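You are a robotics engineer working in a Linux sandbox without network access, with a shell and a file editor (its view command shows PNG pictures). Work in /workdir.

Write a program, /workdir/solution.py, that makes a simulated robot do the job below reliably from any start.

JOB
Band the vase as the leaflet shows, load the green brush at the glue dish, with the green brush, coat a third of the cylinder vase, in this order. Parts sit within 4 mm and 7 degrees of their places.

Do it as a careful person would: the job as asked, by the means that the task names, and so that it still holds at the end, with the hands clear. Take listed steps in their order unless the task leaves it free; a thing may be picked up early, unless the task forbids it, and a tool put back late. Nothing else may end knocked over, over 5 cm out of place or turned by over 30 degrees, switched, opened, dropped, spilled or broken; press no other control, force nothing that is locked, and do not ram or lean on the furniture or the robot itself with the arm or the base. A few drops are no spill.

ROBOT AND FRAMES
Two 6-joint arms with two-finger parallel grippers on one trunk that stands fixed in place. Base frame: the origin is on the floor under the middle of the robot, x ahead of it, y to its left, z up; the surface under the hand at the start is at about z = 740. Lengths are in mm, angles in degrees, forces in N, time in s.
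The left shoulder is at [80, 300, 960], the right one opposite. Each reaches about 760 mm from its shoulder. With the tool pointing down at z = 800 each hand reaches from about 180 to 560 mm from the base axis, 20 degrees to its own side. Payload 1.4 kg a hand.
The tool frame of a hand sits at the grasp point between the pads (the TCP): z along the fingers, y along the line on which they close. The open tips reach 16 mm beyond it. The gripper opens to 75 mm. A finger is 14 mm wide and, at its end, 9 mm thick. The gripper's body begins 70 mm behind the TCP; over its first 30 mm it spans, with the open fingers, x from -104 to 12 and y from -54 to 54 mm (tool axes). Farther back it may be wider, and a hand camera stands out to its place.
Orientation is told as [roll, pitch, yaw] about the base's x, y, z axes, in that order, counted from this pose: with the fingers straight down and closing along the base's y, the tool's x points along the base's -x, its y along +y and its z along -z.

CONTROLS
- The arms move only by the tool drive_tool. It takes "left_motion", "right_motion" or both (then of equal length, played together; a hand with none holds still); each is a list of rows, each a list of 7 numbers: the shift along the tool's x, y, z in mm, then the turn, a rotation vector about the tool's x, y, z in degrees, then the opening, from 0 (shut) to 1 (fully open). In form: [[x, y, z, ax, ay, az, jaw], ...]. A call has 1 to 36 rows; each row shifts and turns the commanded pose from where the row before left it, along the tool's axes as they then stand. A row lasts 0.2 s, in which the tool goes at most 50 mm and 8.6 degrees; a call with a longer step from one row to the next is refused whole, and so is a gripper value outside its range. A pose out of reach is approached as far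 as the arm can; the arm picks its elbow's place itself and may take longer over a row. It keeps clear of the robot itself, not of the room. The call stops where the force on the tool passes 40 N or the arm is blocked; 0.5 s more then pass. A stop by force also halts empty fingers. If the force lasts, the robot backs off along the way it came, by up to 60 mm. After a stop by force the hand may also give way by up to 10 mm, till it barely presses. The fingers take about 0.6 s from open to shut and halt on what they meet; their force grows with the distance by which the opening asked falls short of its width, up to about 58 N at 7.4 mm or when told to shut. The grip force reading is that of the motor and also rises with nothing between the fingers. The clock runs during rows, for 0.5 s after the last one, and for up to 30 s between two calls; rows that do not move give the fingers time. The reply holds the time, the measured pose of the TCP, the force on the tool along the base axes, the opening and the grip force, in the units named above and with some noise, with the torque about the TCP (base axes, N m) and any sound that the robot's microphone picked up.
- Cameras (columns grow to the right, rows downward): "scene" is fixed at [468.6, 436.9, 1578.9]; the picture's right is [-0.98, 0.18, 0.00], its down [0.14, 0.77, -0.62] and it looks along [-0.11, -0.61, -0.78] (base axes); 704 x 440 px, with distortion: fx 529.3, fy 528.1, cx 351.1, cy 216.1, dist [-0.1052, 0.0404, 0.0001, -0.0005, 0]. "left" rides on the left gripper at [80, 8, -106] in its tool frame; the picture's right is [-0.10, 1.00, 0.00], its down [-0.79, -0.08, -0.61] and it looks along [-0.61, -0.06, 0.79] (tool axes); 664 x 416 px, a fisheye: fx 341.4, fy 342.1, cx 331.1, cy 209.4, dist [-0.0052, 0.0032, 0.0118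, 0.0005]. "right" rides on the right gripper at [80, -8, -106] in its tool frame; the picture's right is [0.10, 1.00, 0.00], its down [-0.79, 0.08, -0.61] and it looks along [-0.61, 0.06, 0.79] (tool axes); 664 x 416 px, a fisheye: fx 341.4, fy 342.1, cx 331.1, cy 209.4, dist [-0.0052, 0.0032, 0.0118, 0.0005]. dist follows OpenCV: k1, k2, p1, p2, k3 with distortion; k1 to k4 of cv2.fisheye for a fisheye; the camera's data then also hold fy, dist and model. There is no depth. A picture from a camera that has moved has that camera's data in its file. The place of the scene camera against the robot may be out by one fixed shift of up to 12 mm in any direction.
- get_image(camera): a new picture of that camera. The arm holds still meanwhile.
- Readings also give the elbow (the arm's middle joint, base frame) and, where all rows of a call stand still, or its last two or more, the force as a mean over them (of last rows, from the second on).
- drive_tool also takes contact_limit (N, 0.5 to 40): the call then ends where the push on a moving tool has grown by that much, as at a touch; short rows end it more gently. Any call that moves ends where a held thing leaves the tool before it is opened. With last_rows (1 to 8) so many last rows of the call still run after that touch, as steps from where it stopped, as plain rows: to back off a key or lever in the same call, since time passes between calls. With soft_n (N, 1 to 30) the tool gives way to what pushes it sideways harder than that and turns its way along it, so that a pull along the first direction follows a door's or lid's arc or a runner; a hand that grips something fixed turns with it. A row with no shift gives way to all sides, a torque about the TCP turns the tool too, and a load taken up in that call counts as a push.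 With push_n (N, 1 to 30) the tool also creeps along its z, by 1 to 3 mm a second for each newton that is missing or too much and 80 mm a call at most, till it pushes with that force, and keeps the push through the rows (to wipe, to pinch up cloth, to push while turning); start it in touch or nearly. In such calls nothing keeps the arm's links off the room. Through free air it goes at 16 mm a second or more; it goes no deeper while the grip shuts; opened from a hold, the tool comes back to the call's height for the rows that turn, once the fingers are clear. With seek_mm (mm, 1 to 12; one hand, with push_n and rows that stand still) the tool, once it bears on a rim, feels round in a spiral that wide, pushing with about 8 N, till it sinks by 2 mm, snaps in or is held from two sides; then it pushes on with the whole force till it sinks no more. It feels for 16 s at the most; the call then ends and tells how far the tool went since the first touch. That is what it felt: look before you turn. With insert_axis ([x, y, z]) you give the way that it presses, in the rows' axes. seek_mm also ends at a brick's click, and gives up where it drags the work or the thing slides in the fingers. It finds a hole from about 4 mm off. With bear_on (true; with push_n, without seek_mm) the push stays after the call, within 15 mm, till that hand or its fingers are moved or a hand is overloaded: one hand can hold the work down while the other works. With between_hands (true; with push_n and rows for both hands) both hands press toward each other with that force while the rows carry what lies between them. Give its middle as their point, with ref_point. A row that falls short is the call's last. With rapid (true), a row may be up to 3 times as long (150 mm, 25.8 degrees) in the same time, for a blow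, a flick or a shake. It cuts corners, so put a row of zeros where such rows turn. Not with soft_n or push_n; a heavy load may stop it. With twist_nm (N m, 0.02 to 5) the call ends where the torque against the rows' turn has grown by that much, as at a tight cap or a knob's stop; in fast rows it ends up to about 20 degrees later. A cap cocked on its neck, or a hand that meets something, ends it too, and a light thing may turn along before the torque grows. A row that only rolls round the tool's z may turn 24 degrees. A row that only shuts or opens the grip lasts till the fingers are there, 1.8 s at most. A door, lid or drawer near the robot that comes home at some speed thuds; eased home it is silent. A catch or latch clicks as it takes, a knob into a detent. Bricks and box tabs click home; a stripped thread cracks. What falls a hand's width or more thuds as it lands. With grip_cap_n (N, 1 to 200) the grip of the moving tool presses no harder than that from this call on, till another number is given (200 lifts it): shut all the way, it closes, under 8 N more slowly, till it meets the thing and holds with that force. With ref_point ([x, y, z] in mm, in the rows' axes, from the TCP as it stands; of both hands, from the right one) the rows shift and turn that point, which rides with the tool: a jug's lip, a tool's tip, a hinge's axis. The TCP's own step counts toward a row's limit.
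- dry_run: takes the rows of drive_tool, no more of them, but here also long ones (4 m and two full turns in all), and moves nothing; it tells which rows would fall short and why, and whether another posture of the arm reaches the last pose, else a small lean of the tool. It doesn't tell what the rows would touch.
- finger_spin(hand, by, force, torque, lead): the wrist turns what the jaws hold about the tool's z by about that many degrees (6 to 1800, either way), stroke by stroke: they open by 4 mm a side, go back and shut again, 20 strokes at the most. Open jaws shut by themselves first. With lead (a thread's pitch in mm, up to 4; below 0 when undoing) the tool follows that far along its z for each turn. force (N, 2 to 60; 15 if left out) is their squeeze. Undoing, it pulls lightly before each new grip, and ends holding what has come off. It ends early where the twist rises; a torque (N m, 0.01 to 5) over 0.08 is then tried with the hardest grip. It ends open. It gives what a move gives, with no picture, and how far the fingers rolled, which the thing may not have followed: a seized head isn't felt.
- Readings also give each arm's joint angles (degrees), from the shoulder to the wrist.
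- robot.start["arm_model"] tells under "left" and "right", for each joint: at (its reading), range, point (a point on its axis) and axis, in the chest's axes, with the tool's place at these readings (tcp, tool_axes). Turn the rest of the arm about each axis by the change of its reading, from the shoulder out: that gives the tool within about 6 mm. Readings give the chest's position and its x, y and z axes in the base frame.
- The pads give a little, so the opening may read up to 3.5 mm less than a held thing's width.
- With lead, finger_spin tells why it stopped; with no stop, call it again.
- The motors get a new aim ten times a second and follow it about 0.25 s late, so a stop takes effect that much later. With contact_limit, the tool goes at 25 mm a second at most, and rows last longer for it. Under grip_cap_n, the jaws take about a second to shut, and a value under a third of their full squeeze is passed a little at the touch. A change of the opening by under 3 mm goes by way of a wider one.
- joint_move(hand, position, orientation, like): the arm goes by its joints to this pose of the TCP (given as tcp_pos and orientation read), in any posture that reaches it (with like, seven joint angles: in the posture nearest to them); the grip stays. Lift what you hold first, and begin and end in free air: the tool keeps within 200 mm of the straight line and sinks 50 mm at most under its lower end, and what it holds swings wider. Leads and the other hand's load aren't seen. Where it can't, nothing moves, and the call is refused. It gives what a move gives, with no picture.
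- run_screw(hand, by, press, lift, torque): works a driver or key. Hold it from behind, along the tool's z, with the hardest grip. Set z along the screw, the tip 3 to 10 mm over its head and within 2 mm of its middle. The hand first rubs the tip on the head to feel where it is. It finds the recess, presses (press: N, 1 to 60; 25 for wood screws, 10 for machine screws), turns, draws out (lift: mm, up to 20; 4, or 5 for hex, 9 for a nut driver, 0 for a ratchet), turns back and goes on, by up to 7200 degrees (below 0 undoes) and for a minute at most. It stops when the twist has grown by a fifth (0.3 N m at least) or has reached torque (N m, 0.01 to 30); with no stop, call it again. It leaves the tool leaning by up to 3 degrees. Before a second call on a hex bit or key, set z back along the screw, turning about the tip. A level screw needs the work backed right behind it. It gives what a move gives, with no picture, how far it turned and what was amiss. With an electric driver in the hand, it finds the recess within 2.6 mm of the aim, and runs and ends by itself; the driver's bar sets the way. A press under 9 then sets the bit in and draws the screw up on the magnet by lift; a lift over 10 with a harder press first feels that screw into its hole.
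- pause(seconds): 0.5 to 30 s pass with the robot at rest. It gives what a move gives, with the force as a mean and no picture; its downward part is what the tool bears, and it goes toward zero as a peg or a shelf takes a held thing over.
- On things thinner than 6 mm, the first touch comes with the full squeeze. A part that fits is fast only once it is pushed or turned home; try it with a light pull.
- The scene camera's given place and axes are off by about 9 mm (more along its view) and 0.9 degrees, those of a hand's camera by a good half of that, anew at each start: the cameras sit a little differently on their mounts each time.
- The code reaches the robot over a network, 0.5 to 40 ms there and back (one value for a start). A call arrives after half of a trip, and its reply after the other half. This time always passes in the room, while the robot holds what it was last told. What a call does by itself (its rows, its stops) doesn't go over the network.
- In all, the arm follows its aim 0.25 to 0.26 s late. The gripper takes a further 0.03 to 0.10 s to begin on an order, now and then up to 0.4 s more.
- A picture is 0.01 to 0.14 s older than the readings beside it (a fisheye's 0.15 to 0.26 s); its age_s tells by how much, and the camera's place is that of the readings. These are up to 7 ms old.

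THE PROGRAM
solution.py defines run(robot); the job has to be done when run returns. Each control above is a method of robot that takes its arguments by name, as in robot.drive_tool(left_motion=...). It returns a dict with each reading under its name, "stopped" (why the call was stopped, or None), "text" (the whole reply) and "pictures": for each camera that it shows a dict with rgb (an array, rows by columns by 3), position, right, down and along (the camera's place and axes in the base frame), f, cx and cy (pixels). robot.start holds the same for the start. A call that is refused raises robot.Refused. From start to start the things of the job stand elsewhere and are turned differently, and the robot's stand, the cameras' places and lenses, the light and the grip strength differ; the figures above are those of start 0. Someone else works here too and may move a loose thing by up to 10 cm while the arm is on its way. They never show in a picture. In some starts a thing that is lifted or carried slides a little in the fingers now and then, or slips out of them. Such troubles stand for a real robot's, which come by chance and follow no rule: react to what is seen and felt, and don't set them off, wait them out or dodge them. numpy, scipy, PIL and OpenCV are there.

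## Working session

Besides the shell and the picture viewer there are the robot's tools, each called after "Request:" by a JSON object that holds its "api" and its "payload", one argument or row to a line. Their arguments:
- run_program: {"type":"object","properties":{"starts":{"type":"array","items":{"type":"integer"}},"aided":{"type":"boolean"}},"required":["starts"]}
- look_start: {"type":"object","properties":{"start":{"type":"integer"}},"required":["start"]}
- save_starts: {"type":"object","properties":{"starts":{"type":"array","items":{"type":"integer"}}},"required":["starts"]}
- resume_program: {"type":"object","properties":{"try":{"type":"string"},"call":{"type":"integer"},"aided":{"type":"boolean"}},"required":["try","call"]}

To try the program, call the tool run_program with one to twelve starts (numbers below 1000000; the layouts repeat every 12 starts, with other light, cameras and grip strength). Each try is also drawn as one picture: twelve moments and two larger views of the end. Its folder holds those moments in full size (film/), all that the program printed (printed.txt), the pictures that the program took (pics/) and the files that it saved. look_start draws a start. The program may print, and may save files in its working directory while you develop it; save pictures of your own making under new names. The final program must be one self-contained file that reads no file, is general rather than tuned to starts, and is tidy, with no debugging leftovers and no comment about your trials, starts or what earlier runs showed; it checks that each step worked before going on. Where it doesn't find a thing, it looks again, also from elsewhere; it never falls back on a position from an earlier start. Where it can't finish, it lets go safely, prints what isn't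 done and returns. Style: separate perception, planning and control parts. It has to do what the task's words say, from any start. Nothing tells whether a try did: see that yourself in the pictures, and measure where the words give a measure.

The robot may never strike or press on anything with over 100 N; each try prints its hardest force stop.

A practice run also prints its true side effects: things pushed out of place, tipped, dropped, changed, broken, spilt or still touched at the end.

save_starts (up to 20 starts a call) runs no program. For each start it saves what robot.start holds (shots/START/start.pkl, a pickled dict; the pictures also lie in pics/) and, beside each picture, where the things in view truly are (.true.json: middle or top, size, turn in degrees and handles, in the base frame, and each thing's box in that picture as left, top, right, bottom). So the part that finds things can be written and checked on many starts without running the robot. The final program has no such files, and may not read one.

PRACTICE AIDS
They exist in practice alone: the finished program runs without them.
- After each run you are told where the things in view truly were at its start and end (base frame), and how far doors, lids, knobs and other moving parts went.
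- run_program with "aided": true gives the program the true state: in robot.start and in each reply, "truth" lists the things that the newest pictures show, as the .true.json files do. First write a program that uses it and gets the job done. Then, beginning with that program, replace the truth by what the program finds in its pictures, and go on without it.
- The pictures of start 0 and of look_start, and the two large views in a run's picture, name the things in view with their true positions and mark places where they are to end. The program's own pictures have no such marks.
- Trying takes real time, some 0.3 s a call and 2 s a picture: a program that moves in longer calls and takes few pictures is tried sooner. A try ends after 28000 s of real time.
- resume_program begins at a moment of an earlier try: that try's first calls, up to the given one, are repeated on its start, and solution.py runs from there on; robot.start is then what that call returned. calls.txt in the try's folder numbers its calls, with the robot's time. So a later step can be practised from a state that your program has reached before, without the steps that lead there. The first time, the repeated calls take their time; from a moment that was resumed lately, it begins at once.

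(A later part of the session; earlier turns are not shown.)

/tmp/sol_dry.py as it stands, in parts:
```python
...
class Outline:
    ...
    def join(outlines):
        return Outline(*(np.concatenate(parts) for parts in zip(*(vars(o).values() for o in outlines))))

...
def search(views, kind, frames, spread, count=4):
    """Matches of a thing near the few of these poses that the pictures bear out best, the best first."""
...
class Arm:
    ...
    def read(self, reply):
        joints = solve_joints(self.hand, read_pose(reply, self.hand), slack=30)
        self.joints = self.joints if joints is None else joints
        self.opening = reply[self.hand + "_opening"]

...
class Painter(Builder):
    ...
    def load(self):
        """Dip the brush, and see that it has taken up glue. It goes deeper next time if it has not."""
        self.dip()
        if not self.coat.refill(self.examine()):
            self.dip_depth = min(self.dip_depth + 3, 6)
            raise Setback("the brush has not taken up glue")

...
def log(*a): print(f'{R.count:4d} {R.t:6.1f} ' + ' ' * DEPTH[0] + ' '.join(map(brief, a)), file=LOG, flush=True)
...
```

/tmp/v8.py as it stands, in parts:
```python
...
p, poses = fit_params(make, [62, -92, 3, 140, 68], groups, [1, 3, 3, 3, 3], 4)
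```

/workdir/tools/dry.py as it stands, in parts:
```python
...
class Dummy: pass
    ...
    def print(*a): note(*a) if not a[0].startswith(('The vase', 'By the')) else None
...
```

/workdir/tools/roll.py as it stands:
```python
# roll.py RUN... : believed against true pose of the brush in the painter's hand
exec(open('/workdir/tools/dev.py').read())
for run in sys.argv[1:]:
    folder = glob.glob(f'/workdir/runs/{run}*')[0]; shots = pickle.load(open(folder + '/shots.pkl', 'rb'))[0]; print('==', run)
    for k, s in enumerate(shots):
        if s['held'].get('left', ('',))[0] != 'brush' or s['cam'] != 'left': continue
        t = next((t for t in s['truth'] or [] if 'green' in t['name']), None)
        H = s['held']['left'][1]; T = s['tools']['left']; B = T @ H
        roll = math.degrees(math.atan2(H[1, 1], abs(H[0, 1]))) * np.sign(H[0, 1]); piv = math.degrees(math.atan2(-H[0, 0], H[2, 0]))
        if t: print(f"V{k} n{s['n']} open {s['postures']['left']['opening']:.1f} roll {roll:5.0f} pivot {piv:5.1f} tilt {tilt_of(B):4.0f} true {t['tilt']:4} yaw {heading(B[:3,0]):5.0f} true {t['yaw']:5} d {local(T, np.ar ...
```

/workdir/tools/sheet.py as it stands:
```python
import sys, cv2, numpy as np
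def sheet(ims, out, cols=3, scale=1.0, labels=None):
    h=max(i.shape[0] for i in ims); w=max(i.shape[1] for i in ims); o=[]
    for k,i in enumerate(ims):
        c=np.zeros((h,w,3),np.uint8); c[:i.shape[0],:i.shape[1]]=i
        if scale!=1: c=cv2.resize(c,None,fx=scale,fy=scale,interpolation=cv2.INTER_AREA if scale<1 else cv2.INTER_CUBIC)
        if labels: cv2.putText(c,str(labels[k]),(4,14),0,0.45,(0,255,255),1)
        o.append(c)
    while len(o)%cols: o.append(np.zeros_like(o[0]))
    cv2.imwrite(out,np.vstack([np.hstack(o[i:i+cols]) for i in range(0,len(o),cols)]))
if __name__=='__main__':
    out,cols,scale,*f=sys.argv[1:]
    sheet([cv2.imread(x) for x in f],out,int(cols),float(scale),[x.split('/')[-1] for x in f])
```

```bash
cd /workdir; OMP_NUM_THREADS=1 python tools/roll.py 036_start73 036_start74 036_start75 036_start79 036_start80 036_start81 036_start82 036_start83 | awk '/==/{printf "\n%s\n", $0; next} {printf "%s:%s/%s/%s(%d) ", $2, $4, $6, $8, $10-$12}' | fold -w 240
```

```text
== 036_start73
n139:7.5/-0/9.9(-1) n141:7.5/-0/9.4(0) n152:7.5/16/10.2(13) n156:7.5/-1/9.7(-2) n159:7.5/-4/10.0(-3) n163:7.5/-3/10.1(-1) n165:7.5/-3/10.1(-2) n169:7.5/-2/12.5(-1) n171:7.5/-1/11.4(-1) n184:7.5/-1/11.4(0) n186:7.5/-1/11.4(-1) n191:7.5/-1/11
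.4(-1) n197:7.5/-2/12.2(-1) n203:7.5/-2/12.1(0) n208:7.5/-4/13.1(-2) n214:7.5/-4/12.7(-2) n220:7.5/-4/13.2(-2) n226:7.5/-4/12.7(-1) n231:7.5/-5/13.0(-2) n236:7.5/-3/13.3(-1) n242:7.5/-2/14.0(0) n248:7.4/-3/14.1(0) n252:7.4/-3/15.6(0) n255:7
.4/-2/14.8(0) n259:7.4/-2/14.6(0) n261:7.4/-2/14.6(1) n268:7.4/-2/14.7(1) n272:7.4/-2/14.6(1) n275:7.4/-2/14.6(1) n282:7.4/-3/15.6(1) n286:7.4/-4/15.0(0) n289:7.4/-4/15.0(0) n293:7.4/-5/15.7(-1) n296:7.4/-6/15.4(-2) n302:7.4/-4/13.8(0) n308
:7.4/-5/14.2(0) n314:7.4/-4/14.8(0) n319:7.4/-19/16.1(-11) n324:7.3/-17/16.1(-9) n330:7.2/-14/16.2(-8) n336:7.2/-12/15.6(-5) n342:7.2/-10/15.6(-4) n348:7.2/-9/15.6(-3) n355:7.2/-9/15.7(-3) n359:7.2/-8/16.3(-2) n362:7.2/-8/15.9(-2) n366:7.2/
-9/15.6(-2) n368:7.2/-9/15.6(-3) n372:7.2/-8/16.8(-3) n375:7.2/-9/16.8(-3) n379:7.2/-8/16.3(-2) n381:7.2/-8/16.3(-2) n385:7.2/-8/17.2(-2) n388:7.2/-6/16.7(-1) n394:7.2/-7/16.1(-1) n401:7.2/-7/15.2(-1) n407:7.2/-8/16.3(-2) n413:7.2/-9/16.6(-
2) n418:7.2/-8/16.6(-3) n423:7.2/-8/16.7(-1) n429:7.2/-7/16.5(-1) n434:7.2/-6/16.4(-1) n440:7.2/-7/16.8(-1) n446:7.2/-8/16.7(-2) n450:7.2/-9/16.7(-3) n452:7.2/-9/16.8(-4) 
== 036_start74
n150:7.4/-0/10.1(0) n152:7.4/2/9.1(-3) n156:7.4/1/9.2(-3) n158:7.4/0/9.9(-3) n162:7.4/1/9.5(-2) n164:7.4/1/9.5(-3) n168:7.4/0/9.5(-3) n170:7.4/-2/9.6(-1) n175:7.4/-2/8.1(-1) n180:6.6/14/10.6(23) n185:6.8/-16/12.2(-2) n191:6.8/-17/12.3(-3) n
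197:6.8/-17/11.8(-3) n202:6.8/-18/13.2(-3) n207:6.8/-19/12.6(-3) n212:6.8/-18/12.5(-1) n217:6.7/-18/12.3(0) n223:7.1/-18/12.1(1) n227:7.0/-19/12.8(0) n229:7.0/-22/13.0(-1) n233:6.8/-22/13.0(4) n235:6.8/-22/13.0(4) n239:6.8/-24/13.5(2) n241:
6.8/-26/13.5(1) n246:6.3/-29/12.1(0) n251:6.2/-31/12.8(5) n256:5.7/-32/12.9(8) n262:5.7/-29/13.1(11) n266:5.5/-46/15.9(-4) n268:5.5/-48/17.0(-7) n274:6.0/-46/15.6(-4) n280:6.1/-44/17.4(-1) n286:6.1/-43/20.7(-1) n292:6.2/-47/23.8(-1) n297:5.
8/-48/19.4(-2) n301:6.2/-48/19.4(0) n305:6.2/-77/19.8(-26) n307:6.5/76/20.8(56) n345:6.7/0/10.1(-2) n347:6.7/3/8.4(-11) n351:6.7/3/7.4(-12) n353:6.7/3/7.5(-9) n357:6.7/4/7.9(-7) n359:6.7/4/7.9(-11) n363:6.7/6/7.8(-9) n365:6.7/7/7.2(-9) n370
:6.3/9/6.2(-9) n375:6.5/9/6.5(-12) n380:6.5/10/7.0(-12) n385:6.5/40/9.8(12) n390:6.5/38/10.4(9) n396:6.5/37/10.6(8) n402:6.0/36/10.5(7) n408:6.0/37/10.7(7) n414:6.0/38/10.9(9) n419:6.4/53/9.2(21) n423:6.3/37/7.0(6) n425:6.3/36/7.9(4) n429:6
.3/38/9.5(6) n431:6.3/38/9.5(7) n437:6.3/38/9.9(7) n441:6.3/37/9.9(7) n444:5.8/37/9.9(-2) n448:5.8/39/7.9(-1) n450:5.8/40/10.1(-2) n455:5.8/40/8.5(-5) n460:5.7/42/10.0(-4) n466:5.7/42/11.5(-5) n472:5.7/43/11.1(-4) n478:5.7/44/10.9(-3) n484:
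5.7/44/10.1(-4) n489:4.8/43/10.1(-4) n493:4.8/44/10.3(-3) n495:4.7/46/12.4(-1) n500:4.7/46/10.8(0) n505:4.7/47/9.9(0) n512:4.7/47/11.6(0) n516:4.7/45/9.9(-2) n518:4.7/43/10.0(-2) 
== 036_start75
n131:7.4/0/9.9(-1) n133:7.4/-0/10.1(-2) n140:7.4/-2/9.7(-3) n144:7.4/-2/10.3(-3) n146:7.4/-2/10.3(-2) n150:7.4/-2/10.0(-2) n152:7.4/-2/10.0(-3) n156:7.4/-2/10.4(-2) n158:7.4/-3/11.3(-3) n164:7.4/-3/10.0(-3) n169:7.3/-4/10.1(-3) n175:7.3/-3/
12.0(0) n181:7.3/-3/12.3(0) n186:7.3/-3/12.4(-1) n192:7.3/-4/12.8(-2) n197:7.3/-4/13.0(-2) n202:7.3/-5/12.9(-1) n208:7.3/-5/12.8(-2) n214:7.3/-5/13.1(-2) n218:7.3/-6/13.0(-3) n220:7.3/-7/13.6(-3) n224:7.3/-8/13.3(-3) n226:7.3/-8/13.3(-4) n2
30:7.3/-9/13.6(-5) n232:7.3/-9/13.9(-5) n237:7.3/-7/12.5(-2) n242:6.7/-27/13.5(-18) n247:6.7/-27/14.6(-18) n252:6.7/-9/14.5(-4) n258:6.7/-8/14.6(-3) n263:6.7/-7/14.0(-1) n269:6.7/-6/14.1(-1) n275:6.7/-5/13.9(-1) n281:6.7/-6/14.2(-1) n285:6.
7/-7/14.7(-2) n287:6.7/-7/14.8(-1) 
== 036_start79
n148:7.2/0/10.1(-1) n150:7.2/0/9.5(0) n154:7.2/0/10.3(0) n156:7.2/1/8.2(1) n160:7.2/1/9.6(0) n162:7.2/1/9.6(0) n168:7.2/3/9.4(2) n172:7.4/3/10.1(2) n175:7.5/3/10.1(3) n179:7.5/2/11.5(2) n181:7.0/0/10.7(1) n186:7.0/1/11.4(2) n191:7.4/1/11.7(
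3) n197:7.4/-0/11.1(1) n203:7.3/1/9.2(3) n209:7.3/-0/10.6(3) n214:7.3/-1/11.2(1) n220:7.3/-2/12.0(0) n225:7.3/-1/12.7(0) n230:7.3/-2/12.2(0) n236:7.3/-3/12.5(0) n240:7.3/11/12.8(13) n242:7.3/10/11.5(10) n246:7.3/9/11.3(11) n248:7.3/9/11.3(1
2) n252:7.3/-8/13.2(-4) n254:7.3/-9/11.1(-5) n260:7.3/-8/12.4(-4) n265:7.3/-8/12.8(-3) n270:7.3/-7/13.7(-1) n275:7.3/-6/13.7(-1) n280:7.3/-7/14.4(-2) n286:7.3/-8/15.7(-2) n292:7.3/-10/15.2(-4) n298:7.3/-11/15.1(-5) n304:7.3/-10/14.8(-4) n31
0:7.3/-9/14.2(-3) n314:7.3/-10/15.1(-5) n316:7.3/-11/14.9(-5) n320:7.2/-10/14.3(-4) n322:7.2/-10/14.3(-4) n328:7.2/-10/14.2(-3) n332:7.2/-9/14.3(-3) n335:7.2/-9/14.3(-3) n339:7.2/-9/14.5(-3) n341:7.2/-8/14.0(-2) n347:7.3/-8/13.5(-2) n351:7.
2/-7/14.3(-2) n353:7.2/-7/14.1(-2) n357:7.2/-7/14.1(-1) n359:7.2/-7/14.1(-2) n363:7.2/-7/14.4(-2) n365:7.2/-8/12.3(-2) n371:7.3/8/13.8(14) n377:7.3/-9/14.4(-2) n383:7.3/-9/14.6(-3) n389:7.3/-9/15.0(-3) n395:7.3/-9/14.6(-2) n401:7.2/-10/14.8
(-3) n406:7.2/-9/14.6(-2) n411:7.3/-11/15.4(-4) n416:7.3/-11/15.3(-5) n421:7.3/-10/14.6(-4) n425:7.2/-9/14.6(-3) n427:7.2/-8/14.7(-2) n441:7.2/-6/14.6(4) 
== 036_start80
n235:6.9/-0/9.9(-4) n237:7.5/-1/8.5(-3) n241:7.5/-0/13.2(-3) n243:7.5/1/10.7(-1) n247:7.5/1/10.4(-1) n249:7.5/1/10.4(-1) n253:7.5/1/12.6(-1) n255:7.5/1/9.8(-1) n260:7.5/17/11.0(19) n265:7.5/-31/15.8(-25) n270:6.5/2/16.6(37) n274:6.5/19/28.1
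(52) n276:6.5/20/29.1(50) n281:3.9/20/29.3(59) n285:3.9/-47/33.4(1) n287:3.8/-46/31.9(1) n292:3.4/-46/31.7(1) n329:7.2/1/10.3(-140) n331:7.2/-16/11.3(11) n335:7.2/-15/11.2(12) n337:7.2/-15/11.4(10) n341:7.2/-14/12.3(9) n343:7.2/-14/12.3(9) 
n347:7.2/-11/11.9(11) n349:7.2/-11/11.4(-11) n354:6.5/-9/11.9(-29) n359:6.6/-9/11.6(-34) n365:6.7/-10/11.8(-52) n371:6.7/-24/12.5(6) n377:6.2/-25/11.4(7) n383:6.2/-26/12.8(-8) n387:6.2/-29/12.7(-11) n389:6.2/-30/13.3(-4) n394:6.2/-27/13.1(1
7) n400:6.2/-31/14.3(5) n405:6.2/-29/12.8(19) n411:6.2/-27/12.5(-9) n415:6.2/-29/14.0(-11) n417:6.2/-30/14.2(-7) n421:6.2/-34/14.2(-3) n423:6.2/-34/14.2(-3) n427:6.2/-35/13.6(-4) n430:6.2/-35/13.3(13) n436:6.2/-31/14.0(25) n441:6.1/-31/14.0
(-4) n447:6.1/-37/17.4(-5) n451:6.1/-40/16.6(-8) n453:6.1/-41/17.1(-1) n457:6.1/-42/17.2(0) n459:6.1/-42/17.2(0) n465:6.1/-40/16.8(-4) n469:6.1/-41/17.5(-3) n472:6.1/-41/17.5(-1) n476:6.1/-42/16.9(-2) n480:6.2/-43/16.8(0) n484:6.2/-41/16.8(
-2) n486:6.2/-41/16.8(0) n490:6.2/-42/16.8(-1) n494:6.2/-43/16.5(-53) 
== 036_start81
n132:7.2/0/10.1(12) n134:7.2/-0/9.7(11) n138:7.2/-17/11.2(-5) n140:7.2/-17/12.3(-6) n144:7.2/-18/11.7(-6) n146:7.2/-18/11.7(-6) n150:7.2/-18/10.8(-6) n152:7.2/-20/12.3(-7) n157:7.1/-6/10.7(9) n162:7.0/-7/10.8(9) n168:6.2/-9/11.3(20) n173:6.
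2/-27/12.1(4) n178:6.2/-29/11.6(1) n180:6.2/-30/13.4(0) n185:6.2/-29/12.2(2) n191:6.2/-30/12.1(2) n197:6.3/-32/12.2(1) n202:6.3/-34/12.3(-1) n208:6.3/-33/12.1(0) n214:6.3/-35/11.4(-1) n219:6.3/-34/11.0(0) n221:6.3/-33/12.1(1) n225:6.3/-32/1
1.8(1) n227:6.3/-32/11.8(2) n231:6.3/-33/11.1(1) n233:6.3/-34/13.9(1) n239:6.3/-35/14.0(-1) n245:6.3/-36/14.5(-1) n251:6.3/-37/13.1(-2) n256:6.3/-37/15.2(-3) n262:6.3/-37/15.6(-3) n268:6.3/-35/15.5(-1) n274:6.3/-33/14.9(1) n280:6.3/-32/15.0
(2) n286:6.3/-32/15.0(3) n290:6.3/-33/13.4(1) n292:6.3/-34/15.4(0) n296:6.3/-34/14.3(1) n298:6.3/-34/14.3(2) n302:6.3/-34/13.5(1) n304:6.3/-36/15.1(-1) n310:6.3/-38/14.3(-3) n315:6.3/-40/14.0(-5) n321:6.3/-40/15.3(-4) n327:6.3/-28/12.9(6) n
332:6.3/-32/13.2(4) n338:6.3/-34/13.1(1) n344:6.3/-34/13.3(2) n350:6.3/-34/13.0(1) n355:6.3/-37/13.3(-1) n360:6.3/-36/12.8(0) n364:6.3/-37/12.5(-2) n366:6.3/-36/13.1(0) 
== 036_start82
n218:7.5/0/9.9(0) n220:7.5/-0/9.7(1) n224:7.5/1/10.6(2) n226:7.5/2/10.4(2) n230:7.5/-0/10.0(1) n232:7.5/-0/10.0(1) n236:7.5/-1/11.0(0) n238:7.5/-1/11.0(1) n244:7.5/-2/10.1(2) n249:7.5/-3/10.8(0) n255:7.5/-2/12.7(2) n261:7.5/-3/12.9(0) n267:
7.4/-4/12.7(-1) n272:7.4/-4/13.0(0) n278:7.4/-4/12.8(0) n283:7.4/-4/13.0(0) n289:7.0/-5/13.0(-1) n295:7.0/-4/13.1(1) n299:6.7/-2/13.6(2) n301:6.7/-3/14.7(1) n305:6.7/-4/13.2(1) n307:6.7/-4/13.2(1) n313:6.7/-4/13.1(1) n317:6.7/-4/11.7(1) n32
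0:6.7/-4/11.7(1) n324:6.7/-4/13.6(1) n326:6.7/-5/13.6(0) n331:6.7/-4/11.9(2) n336:6.7/-4/13.5(2) n341:6.7/-4/13.7(2) n347:6.7/-5/13.7(0) n353:6.7/-5/14.9(1) n359:6.7/-5/14.9(1) n365:6.7/-5/14.8(1) n371:6.7/-5/14.7(1) n377:6.7/-5/14.5(0) n38
3:6.7/-5/14.8(0) n388:6.7/-5/15.3(1) n390:6.7/-6/14.7(0) n394:6.7/-6/14.6(-1) n396:6.7/-6/14.6(0) n400:6.7/-7/15.4(0) n402:6.7/-7/14.9(-1) n406:6.7/-8/15.1(-2) n408:6.7/-8/15.1(-1) n412:6.7/-7/15.6(-1) n414:6.7/-7/14.9(-1) n419:6.7/-9/14.5(
-3) n424:6.7/-10/15.2(-3) n429:6.7/-10/15.1(-4) n435:6.7/-9/16.2(-2) n441:6.7/-8/15.0(-2) n446:6.7/-9/15.2(-2) n451:6.7/-8/15.3(-2) n457:6.7/-9/15.1(-3) n462:6.7/-8/15.0(-2) n467:6.7/-8/15.4(-3) n471:6.7/-8/15.7(-2) n473:6.7/-9/15.3(-3) 
== 036_start83
n139:7.0/-0/9.8(-14) n141:7.0/-0/9.3(-14) n148:7.0/1/11.4(-12) n155:7.0/20/9.5(5) n162:7.0/5/10.3(-4) n221:6.2/0/9.8(-34) n223:6.2/31/8.8(-4) n230:6.2/33/7.7(-3) n237:6.1/34/8.4(-4) n244:6.2/36/8.9(-3) n288:6.8/-0/9.9(-5) n290:6.8/0/9.9(-5)
 n297:6.8/1/10.3(-2) 
```

```bash
cd /workdir; for r in 73 74 75 76 78 79 80 81 82; do echo == $r; grep -E " (reckon|refill) |> dip|PRINT Set" runs/036_start$r/log.txt | sed -e 's/to_do.*strokes_left/../' | cut -c1-170 | grep -v "> dip"; done
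```

```text
== 73
 144  312.0 PRINT Setback in 'see how the brush sits in the fingers': the bristles are not to be seen.
 148  320.2 PRINT Setback in 'see how the brush sits in the fingers': the right arm stopped: stopped in row 20 (right hand): the arm was blocked; the commanded pose is no
 169  366.9  refill Coat 0.05 = True {share:0.00 sweeps:0 harder:0.00 ..:10 dry:-0.86 full:0.05 spent:None}
 252  563.3 reckon Coat -0.06 = None {share:0.18 sweeps:1 harder:0.00 ..:0 dry:-0.86 full:0.05 spent:-0.06}
 263  586.9 PRINT Setback in 'load the brush': the bristles are not to be seen.
 277  620.0 PRINT Setback in 'load the brush': the bristles are not to be seen.
 293  654.7  refill Coat 0.03 = True {share:0.18 sweeps:1 harder:0.00 ..:10 dry:-0.86 full:0.03 spent:-0.06}
 359  802.0 reckon Coat -0.05 = None {share:0.32 sweeps:1 harder:0.00 ..:0 dry:-0.86 full:0.03 spent:-0.05}
 372  830.3  refill Coat 0.04 = True {share:0.32 sweeps:1 harder:0.00 ..:10 dry:-0.86 full:0.04 spent:-0.05}
 385  858.5  refill Coat 0.04 = True {share:0.32 sweeps:1 harder:0.00 ..:10 dry:-0.86 full:0.04 spent:-0.05}
 450 1010.5 reckon Coat -0.01 = None {share:0.41 sweeps:2 harder:0.00 ..:0 dry:-0.86 full:0.04 spent:-0.01}
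== 74
  25   71.3 PRINT Setback in 'stand the pedestal within reach': the right arm stopped: stopped in row 10 (right hand): the held thing left the tool; the commanded pose is
 168  344.8  refill Coat -0.10 = True {share:0.00 sweeps:0 harder:0.00 ..:10 dry:-0.99 full:-0.10 spent:None}
 227  491.3 reckon Coat -0.19 = None {share:0.16 sweeps:1 harder:0.00 ..:0 dry:-0.99 full:-0.10 spent:-0.19}
 239  513.3  refill Coat -0.09 = True {share:0.16 sweeps:1 harder:0.00 ..:10 dry:-0.99 full:-0.09 spent:-0.19}
 297  648.1 PRINT Setback in 'coat a third of the vase': the brush does not sit in the fingers as it should.
 305  667.7 reckon Coat -0.18 = None {share:0.32 sweeps:1 harder:0.00 ..:0 dry:-0.99 full:-0.09 spent:-0.18}
 309  681.1 PRINT Setback in 'load the brush': the left arm stopped: stopped in row 12 (left hand): the held thing left the tool; the commanded pose is now the measured o
 363  799.8  refill Coat -0.09 = True {share:0.32 sweeps:1 harder:0.00 ..:10 dry:-0.99 full:-0.09 spent:-0.18}
 423  948.2 reckon Coat -0.12 = None {share:0.37 sweeps:2 harder:0.00 ..:0 dry:-0.99 full:-0.09 spent:-0.12}
 433  965.1 PRINT Setback in 'load the brush': the bristles are not to be seen.
 448  999.6  refill Coat -0.12 = True {share:0.37 sweeps:2 harder:0.00 ..:10 dry:-0.99 full:-0.12 spent:-0.12}
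 507 1139.4 PRINT Setback in 'see how much glue has gone on': the bristles are not to be seen.
 516 1159.5 reckon Coat -0.16 = None {share:0.45 sweeps:2 harder:0.00 ..:0 dry:-0.99 full:-0.12 spent:-0.16}
== 75
 135  287.6 PRINT Setback in 'see how the brush sits in the fingers': the bristles are not to be seen.
 156  334.8  refill Coat -0.01 = True {share:0.00 sweeps:0 harder:0.00 ..:10 dry:-0.86 full:-0.01 spent:None}
 218  483.8 reckon Coat -0.13 = None {share:0.22 sweeps:1 harder:0.00 ..:0 dry:-0.86 full:-0.01 spent:-0.13}
 230  509.7  refill Coat -0.01 = True {share:0.22 sweeps:1 harder:0.00 ..:10 dry:-0.86 full:-0.01 spent:-0.13}
 285  639.4 reckon Coat -0.11 = None {share:0.39 sweeps:1 harder:0.00 ..:0 dry:-0.86 full:-0.01 spent:-0.11}
== 76
 142  313.2 PRINT Setback in 'take the brush': something holds the right hand back.
 163  358.1 PRINT Setback in 'take the brush': the brush had to be laid down to be taken in another way.
 209  462.8  refill Coat 0.04 = True {share:0.00 sweeps:0 harder:0.00 ..:10 dry:-0.90 full:0.04 spent:None}
 272  616.3 reckon Coat -0.08 = None {share:0.20 sweeps:1 harder:0.00 ..:0 dry:-0.90 full:0.04 spent:-0.08}
 284  643.3  refill Coat 0.04 = True {share:0.20 sweeps:1 harder:0.00 ..:10 dry:-0.90 full:0.04 spent:-0.08}
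 315  722.9 PRINT Setback in 'coat a third of the vase': the left arm stopped: stopped in row 36 (left hand): the held thing left the tool; the commanded pose is now the 
 357  824.3 reckon Coat 0.01 = None {share:0.24 sweeps:1 harder:2.50 ..:0 dry:-0.90 full:0.04 spent:0.01}
 369  854.9  refill Coat 0.02 = True {share:0.24 sweeps:1 harder:2.50 ..:10 dry:-0.90 full:0.02 spent:0.01}
 415  973.8 reckon Coat -0.02 = None {share:0.31 sweeps:1 harder:2.50 ..:0 dry:-0.90 full:0.02 spent:-0.02}
 425  995.9 PRINT Setback in 'load the brush': the bristles are not to be seen.
 440 1031.2  refill Coat 0.04 = True {share:0.31 sweeps:1 harder:2.50 ..:10 dry:-0.90 full:0.04 spent:-0.02}
 472 1115.0 PRINT Setback in 'coat a third of the vase': the left hand cannot reach that far.
 491 1166.9 PRINT Setback in 'see how much glue has gone on': the brush does not sit in the fingers as it should.
 497 1182.7 PRINT Setback in 'see how much glue has gone on': the bristles are not to be seen.
 504 1204.2 PRINT Setback in 'see how much glue has gone on': the bristles are not to be seen.
 509 1222.7 PRINT Setback in 'free the hands': the brush does not sit in the fingers as it should.
 513 1235.1 PRINT Setback in 'free the hands': the brush does not sit in the fingers as it should.
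== 78
 136  291.0 PRINT Setback in 'take the brush': the brush had to be laid down to be taken in another way.
 181  406.6 PRINT Setback in 'load the brush': the bristles are not to be seen.
 194  438.4 PRINT Setback in 'load the brush': the bristles are not to be seen.
 208  469.7 PRINT Setback in 'load the brush': the bristles are not to be seen.
 279  638.2  refill Coat 0.08 = True {share:0.00 sweeps:0 harder:0.00 ..:10 dry:-0.80 full:0.08 spent:None}
 325  749.4 PRINT Setback in 'coat a third of the vase': the left hand cannot reach that far.
 338  781.8 reckon Coat -0.01 = None {share:0.16 sweeps:1 harder:0.00 ..:0 dry:-0.80 full:0.08 spent:-0.01}
 350  808.1  refill Coat 0.08 = True {share:0.16 sweeps:1 harder:0.00 ..:10 dry:-0.80 full:0.08 spent:-0.01}
 403  934.6 reckon Coat 0.02 = None {share:0.28 sweeps:1 harder:0.00 ..:0 dry:-0.80 full:0.08 spent:0.02}
 405  940.2 PRINT Setback in 'load the brush': the left hand cannot reach that far.
 421  971.9  refill Coat 0.04 = True {share:0.28 sweeps:1 harder:0.00 ..:10 dry:-0.80 full:0.04 spent:0.02}
 480 1119.9 reckon Coat 0.04 = None {share:0.28 sweeps:2 harder:0.00 ..:0 dry:-0.80 full:0.04 spent:0.04}
 493 1147.2  refill Coat 0.08 = True {share:0.28 sweeps:2 harder:0.00 ..:10 dry:-0.80 full:0.08 spent:0.04}
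 513 1194.0 PRINT Setback in 'coat a third of the vase': the left arm stopped: stopped in row 10 (left hand): the held thing left the tool; the commanded pose is now the 
 538 1253.0 PRINT Setback in 'take the brush': the right hand cannot reach that far.
== 79
  44  111.2 PRINT Setback in 'seat the wide band': the wide band is not where it was.
 164  353.5 PRINT Setback in 'load the brush': the bristles are not to be seen.
 179  386.3  refill Coat 0.07 = True {share:0.00 sweeps:0 harder:0.00 ..:10 dry:-0.80 full:0.07 spent:None}
 240  536.7 reckon Coat -0.03 = None {share:0.18 sweeps:1 harder:0.00 ..:0 dry:-0.80 full:0.07 spent:-0.03}
 252  561.2  refill Coat 0.08 = True {share:0.18 sweeps:1 harder:0.00 ..:10 dry:-0.80 full:0.08 spent:-0.03}
 314  708.6 reckon Coat -0.02 = None {share:0.36 sweeps:1 harder:0.00 ..:0 dry:-0.80 full:0.08 spent:-0.02}
 324  727.4 PRINT Setback in 'load the brush': the bristles are not to be seen.
 339  760.3  refill Coat 0.09 = True {share:0.36 sweeps:1 harder:0.00 ..:10 dry:-0.80 full:0.09 spent:-0.02}
 351  793.2 reckon Coat 0.09 = None {share:0.36 sweeps:1 harder:0.00 ..:0 dry:-0.80 full:0.09 spent:0.09}
 363  816.1  refill Coat 0.09 = True {share:0.36 sweeps:1 harder:0.00 ..:10 dry:-0.80 full:0.09 spent:0.09}
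 425  965.3 reckon Coat 0.07 = None {share:0.40 sweeps:2 harder:0.00 ..:0 dry:-0.80 full:0.09 spent:0.07}
 434  992.7 PRINT Setback in 'put the brush back': something holds the right hand back.
== 80
  96  193.3 PRINT Setback in 'seat the vase': the vase does not go into its seat.
 202  394.6 PRINT Setback in 'take the brush': something holds the right hand back.
 253  534.8  refill Coat 0.08 = True {share:0.00 sweeps:0 harder:0.00 ..:10 dry:-0.82 full:0.08 spent:None}
 292  642.9 PRINT Setback in 'coat a third of the vase': the brush has slipped out of the fingers.
 335  739.2 reckon Coat 0.04 = None {share:0.08 sweeps:1 harder:0.00 ..:0 dry:-0.82 full:0.08 spent:0.04}
 347  763.6  refill Coat 0.08 = True {share:0.08 sweeps:1 harder:0.00 ..:10 dry:-0.82 full:0.08 spent:0.04}
 415  923.0 reckon Coat 0.02 = None {share:0.19 sweeps:1 harder:0.00 ..:0 dry:-0.82 full:0.08 spent:0.02}
 427  945.7  refill Coat 0.09 = True {share:0.19 sweeps:1 harder:0.00 ..:10 dry:-0.82 full:0.09 spent:0.02}
 451 1000.7 reckon Coat 0.08 = None {share:0.21 sweeps:1 harder:0.00 ..:0 dry:-0.82 full:0.09 spent:0.08}
 461 1018.5 PRINT Setback in 'load the brush': the bristles are not to be seen.
 476 1049.6  refill Coat -0.03 = False {share:0.21 sweeps:1 harder:0.00 ..:0 dry:-0.82 full:0.09 spent:0.08}
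 476 1049.6 PRINT Setback in 'load the brush': the brush has not taken up glue.
 490 1074.3  refill Coat -0.03 = False {share:0.21 sweeps:1 harder:0.00 ..:0 dry:-0.82 full:0.09 spent:0.08}
 490 1074.3 PRINT Setback in 'load the brush': the brush has not taken up glue.
 524 1160.2 PRINT Setback in 'take the brush': something holds the right hand back.
 547 1215.5 PRINT Setback in 'take the brush': the brush is not where it was.
== 81
 150  318.4  refill Coat 0.03 = True {share:0.00 sweeps:0 harder:0.00 ..:10 dry:-0.90 full:0.03 spent:None}
 219  484.9 reckon Coat -0.08 = None {share:0.19 sweeps:1 harder:0.00 ..:0 dry:-0.90 full:0.03 spent:-0.08}
 231  508.2  refill Coat 0.04 = True {share:0.19 sweeps:1 harder:0.00 ..:10 dry:-0.90 full:0.04 spent:-0.08}
 290  644.3 reckon Coat -0.05 = None {share:0.35 sweeps:1 harder:0.00 ..:0 dry:-0.90 full:0.04 spent:-0.05}
 302  666.7  refill Coat 0.04 = True {share:0.35 sweeps:1 harder:0.00 ..:10 dry:-0.90 full:0.04 spent:-0.05}
 364  816.1 reckon Coat 0.02 = None {share:0.39 sweeps:2 harder:0.00 ..:0 dry:-0.90 full:0.04 spent:0.02}
== 82
  43  101.5 PRINT Setback in 'seat the vase': the vase has shifted in the fingers.
  51  113.1 PRINT Setback in 'seat the vase': the vase and its seat are not both to be seen.
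  60  127.7 PRINT Setback in 'seat the vase': the vase and its seat are not both to be seen.
 132  256.0 PRINT Setback in 'seat the wide band': the right arm stopped: it cannot go there.
 236  478.1  refill Coat 0.08 = True {share:0.00 sweeps:0 harder:0.00 ..:10 dry:-0.84 full:0.08 spent:None}
 299  627.0 reckon Coat -0.05 = None {share:0.22 sweeps:1 harder:0.00 ..:0 dry:-0.84 full:0.08 spent:-0.05}
 309  648.2 PRINT Setback in 'load the brush': the bristles are not to be seen.
 324  680.8  refill Coat 0.10 = True {share:0.22 sweeps:1 harder:0.00 ..:10 dry:-0.84 full:0.10 spent:-0.05}
 388  825.1 reckon Coat 0.01 = None {share:0.37 sweeps:1 harder:0.00 ..:0 dry:-0.84 full:0.10 spent:0.01}
 400  848.3  refill Coat 0.10 = True {share:0.37 sweeps:1 harder:0.00 ..:10 dry:-0.84 full:0.10 spent:0.01}
 412  872.3  refill Coat 0.10 = True {share:0.37 sweeps:1 harder:0.00 ..:10 dry:-0.84 full:0.10 spent:0.01}
 471 1013.5 reckon Coat 0.06 = None {share:0.43 sweeps:2 harder:0.00 ..:0 dry:-0.84 full:0.10 spent:0.06}
```

```bash
cd /workdir; cat > /tmp/t1.py <<'E'
exec(open('/workdir/tools/dev.py').read())
rows=[]
for folder in sorted(glob.glob('/workdir/runs/036_*')):
    shots = pickle.load(open(folder + '/shots.pkl', 'rb'))[0]
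    for k, s in enumerate(shots[1:],1):
        if s['held'].get('left', ('',))[0] != 'brush' or s['cam'] != 'left' or shots[k-1]['cam']!='right' or shots[k-1]['held'].get('left', ('',))[0] != 'brush' or 'right' in shots[k-1]['held']: continue
        if np.allclose(s['held']['left'][1], shots[k-1]['held']['left'][1]): continue
        H = s['held']['left'][1]
        roll = math.degrees(math.atan2(H[1, 1], abs(H[0, 1]))) * np.sign(H[0, 1]); piv = math.degrees(math.atan2(-H[0, 0], H[2, 0]))
        st = (15.5 - H[2,3]) / H[2,0]
        rows.append((int(folder[-2:]), s['n'], s['postures']['left']['opening'], st, H[0,3] + st*H[0,0], roll, piv))
R=np.array(rows)
last=None
for r in R:
    if r[0]!=last: print(); last=r[0]; print(int(r[0]),end=': ')
    print('[%.1f st%.0f x%.0f r%.0f p%.0f]'%tuple(r[2:]),end=' ')
E
OMP_NUM_THREADS=1 python /tmp/t1.py
```

```text
73: [7.5 st-44 x-2 r-1 p10] [7.5 st-43 x-3 r-2 p12] [7.4 st-42 x-4 r-3 p16] [7.4 st-42 x-3 r-5 p16] [7.2 st-45 x-2 r-8 p16] [7.2 st-42 x-3 r-8 p17] [7.2 st-42 x-2 r-8 p17] [7.2 st-42 x-2 r-9 p17] 
74: [7.4 st-54 x-5 r1 p9] [7.4 st-54 x-4 r0 p9] [7.0 st-46 x-6 r-19 p13] [6.8 st-46 x-6 r-24 p14] [5.5 st-52 x-0 r-46 p16] [6.2 st-54 x-1 r-77 p20] [6.7 st-58 x-8 r3 p7] [6.7 st-58 x-7 r6 p8] [6.3 st-53 x-9 r37 p7] [5.8 st-50 x-8 r39 p8] [4.8 st-53 x-15 r44 p10] [4.7 st-57 x-14 r45 p10] 
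75: [7.4 st-47 x-3 r-2 p10] [7.4 st-47 x-3 r-2 p10] [7.3 st-49 x-2 r-6 p13] [7.3 st-49 x-3 r-9 p14] [6.7 st-47 x-2 r-7 p15] 
76: [7.4 st-48 x-6 r2 p10] [6.6 st-50 x-4 r-16 p10] [6.1 st-54 x-1 r-40 p9] [6.1 st-55 x-2 r-38 p10] [6.7 st-43 x-5 r16 p10] [7.1 st-44 x-5 r31 p12] [6.3 st-47 x-8 r51 p8] [5.1 st-47 x-13 r52 p8] 
78: [7.1 st-42 x-10 r-42 p7] [7.5 st-44 x-6 r3 p11] [7.4 st-46 x-7 r2 p11] [6.7 st-49 x-5 r-25 p13] [6.2 st-52 x-3 r-38 p12] [6.0 st-52 x2 r-41 p23] [5.5 st-54 x4 r-40 p25] [6.2 st-58 x4 r-44 p13] [5.6 st-59 x4 r-45 p13] 
79: [7.2 st-47 x-7 r0 p10] [7.5 st-42 x-8 r2 p11] [7.3 st-43 x-7 r11 p13] [7.3 st-40 x-8 r-8 p13] [7.3 st-43 x-7 r-10 p15] [7.2 st-44 x-6 r-9 p15] [7.2 st-44 x-5 r-7 p14] [7.2 st-44 x-6 r-7 p14] [7.2 st-44 x-5 r-9 p15] 
80: [7.5 st-41 x-1 r-0 p13] [7.5 st-39 x-1 r1 p13] [6.5 st-43 x2 r19 p28] [3.9 st-46 x8 r-47 p33] [7.2 st-50 x-3 r-15 p11] [7.2 st-50 x-3 r-11 p12] [6.2 st-50 x-1 r-29 p13] [6.2 st-50 x-2 r-29 p14] [6.2 st-51 x-3 r-35 p14] [6.1 st-51 x-6 r-40 p17] [6.1 st-52 x-5 r-42 p17] [6.2 st-56 x-5 r-42 p17] 
81: [7.2 st-44 x-6 r-17 p11] [7.2 st-46 x-5 r-18 p11] [6.2 st-46 x-4 r-29 p12] [6.3 st-45 x-4 r-34 p11] [6.3 st-46 x-4 r-33 p11] [6.3 st-46 x-3 r-33 p13] [6.3 st-46 x-4 r-34 p14] [6.3 st-45 x-5 r-37 p12] 
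82: [7.5 st-45 x-6 r1 p11] [7.5 st-44 x-6 r-1 p11] [6.7 st-48 x-1 r-2 p14] [6.7 st-44 x-5 r-4 p14] [6.7 st-44 x-5 r-5 p15] [6.7 st-44 x-5 r-7 p15] [6.7 st-44 x-5 r-7 p16] [6.7 st-44 x-5 r-8 p16] 
```

```bash
cd /workdir; cat > /tmp/t2.py <<'E'
import re,glob,numpy as np
np.set_printoptions(precision=1,suppress=True)
for f in sorted(glob.glob('/workdir/runs/036_*/log.txt')):
    L=[l for l in open(f) if not re.match(r' *\d+ +[\d.]+ +\. ',l)]
    for i,l in enumerate(L):
        if '> dip' in l:
            B=L[i:i+14]; t=''.join(B)
            d=re.findall(r'glue dish None = (\w+) <?([-\d.]+)?,?([-\d.]+)?',t); e=re.findall(r'slide left \(.*err \[(.*?)\] q (\[.*\])',t); p=re.search(r'plan_dip = (.*)',t)
            g=re.findall(r'go left <(.*?) .*err \[(.*?)\]',t)
            if len(d)>1 and e and d[1][0]=='True':
                mv=np.array(d[1][1:],float)-np.array(d[0][1:],float)
                print(f[-10:-8],l.split()[0],p.group(1)[:32].ljust(32),'go',np.array(g[0][1].split(),float)[:3],'err',np.array(e[0][0].split(),float),e[0][1],'moved',mv)
E
python /tmp/t2.py
```

```text
(no output)
```

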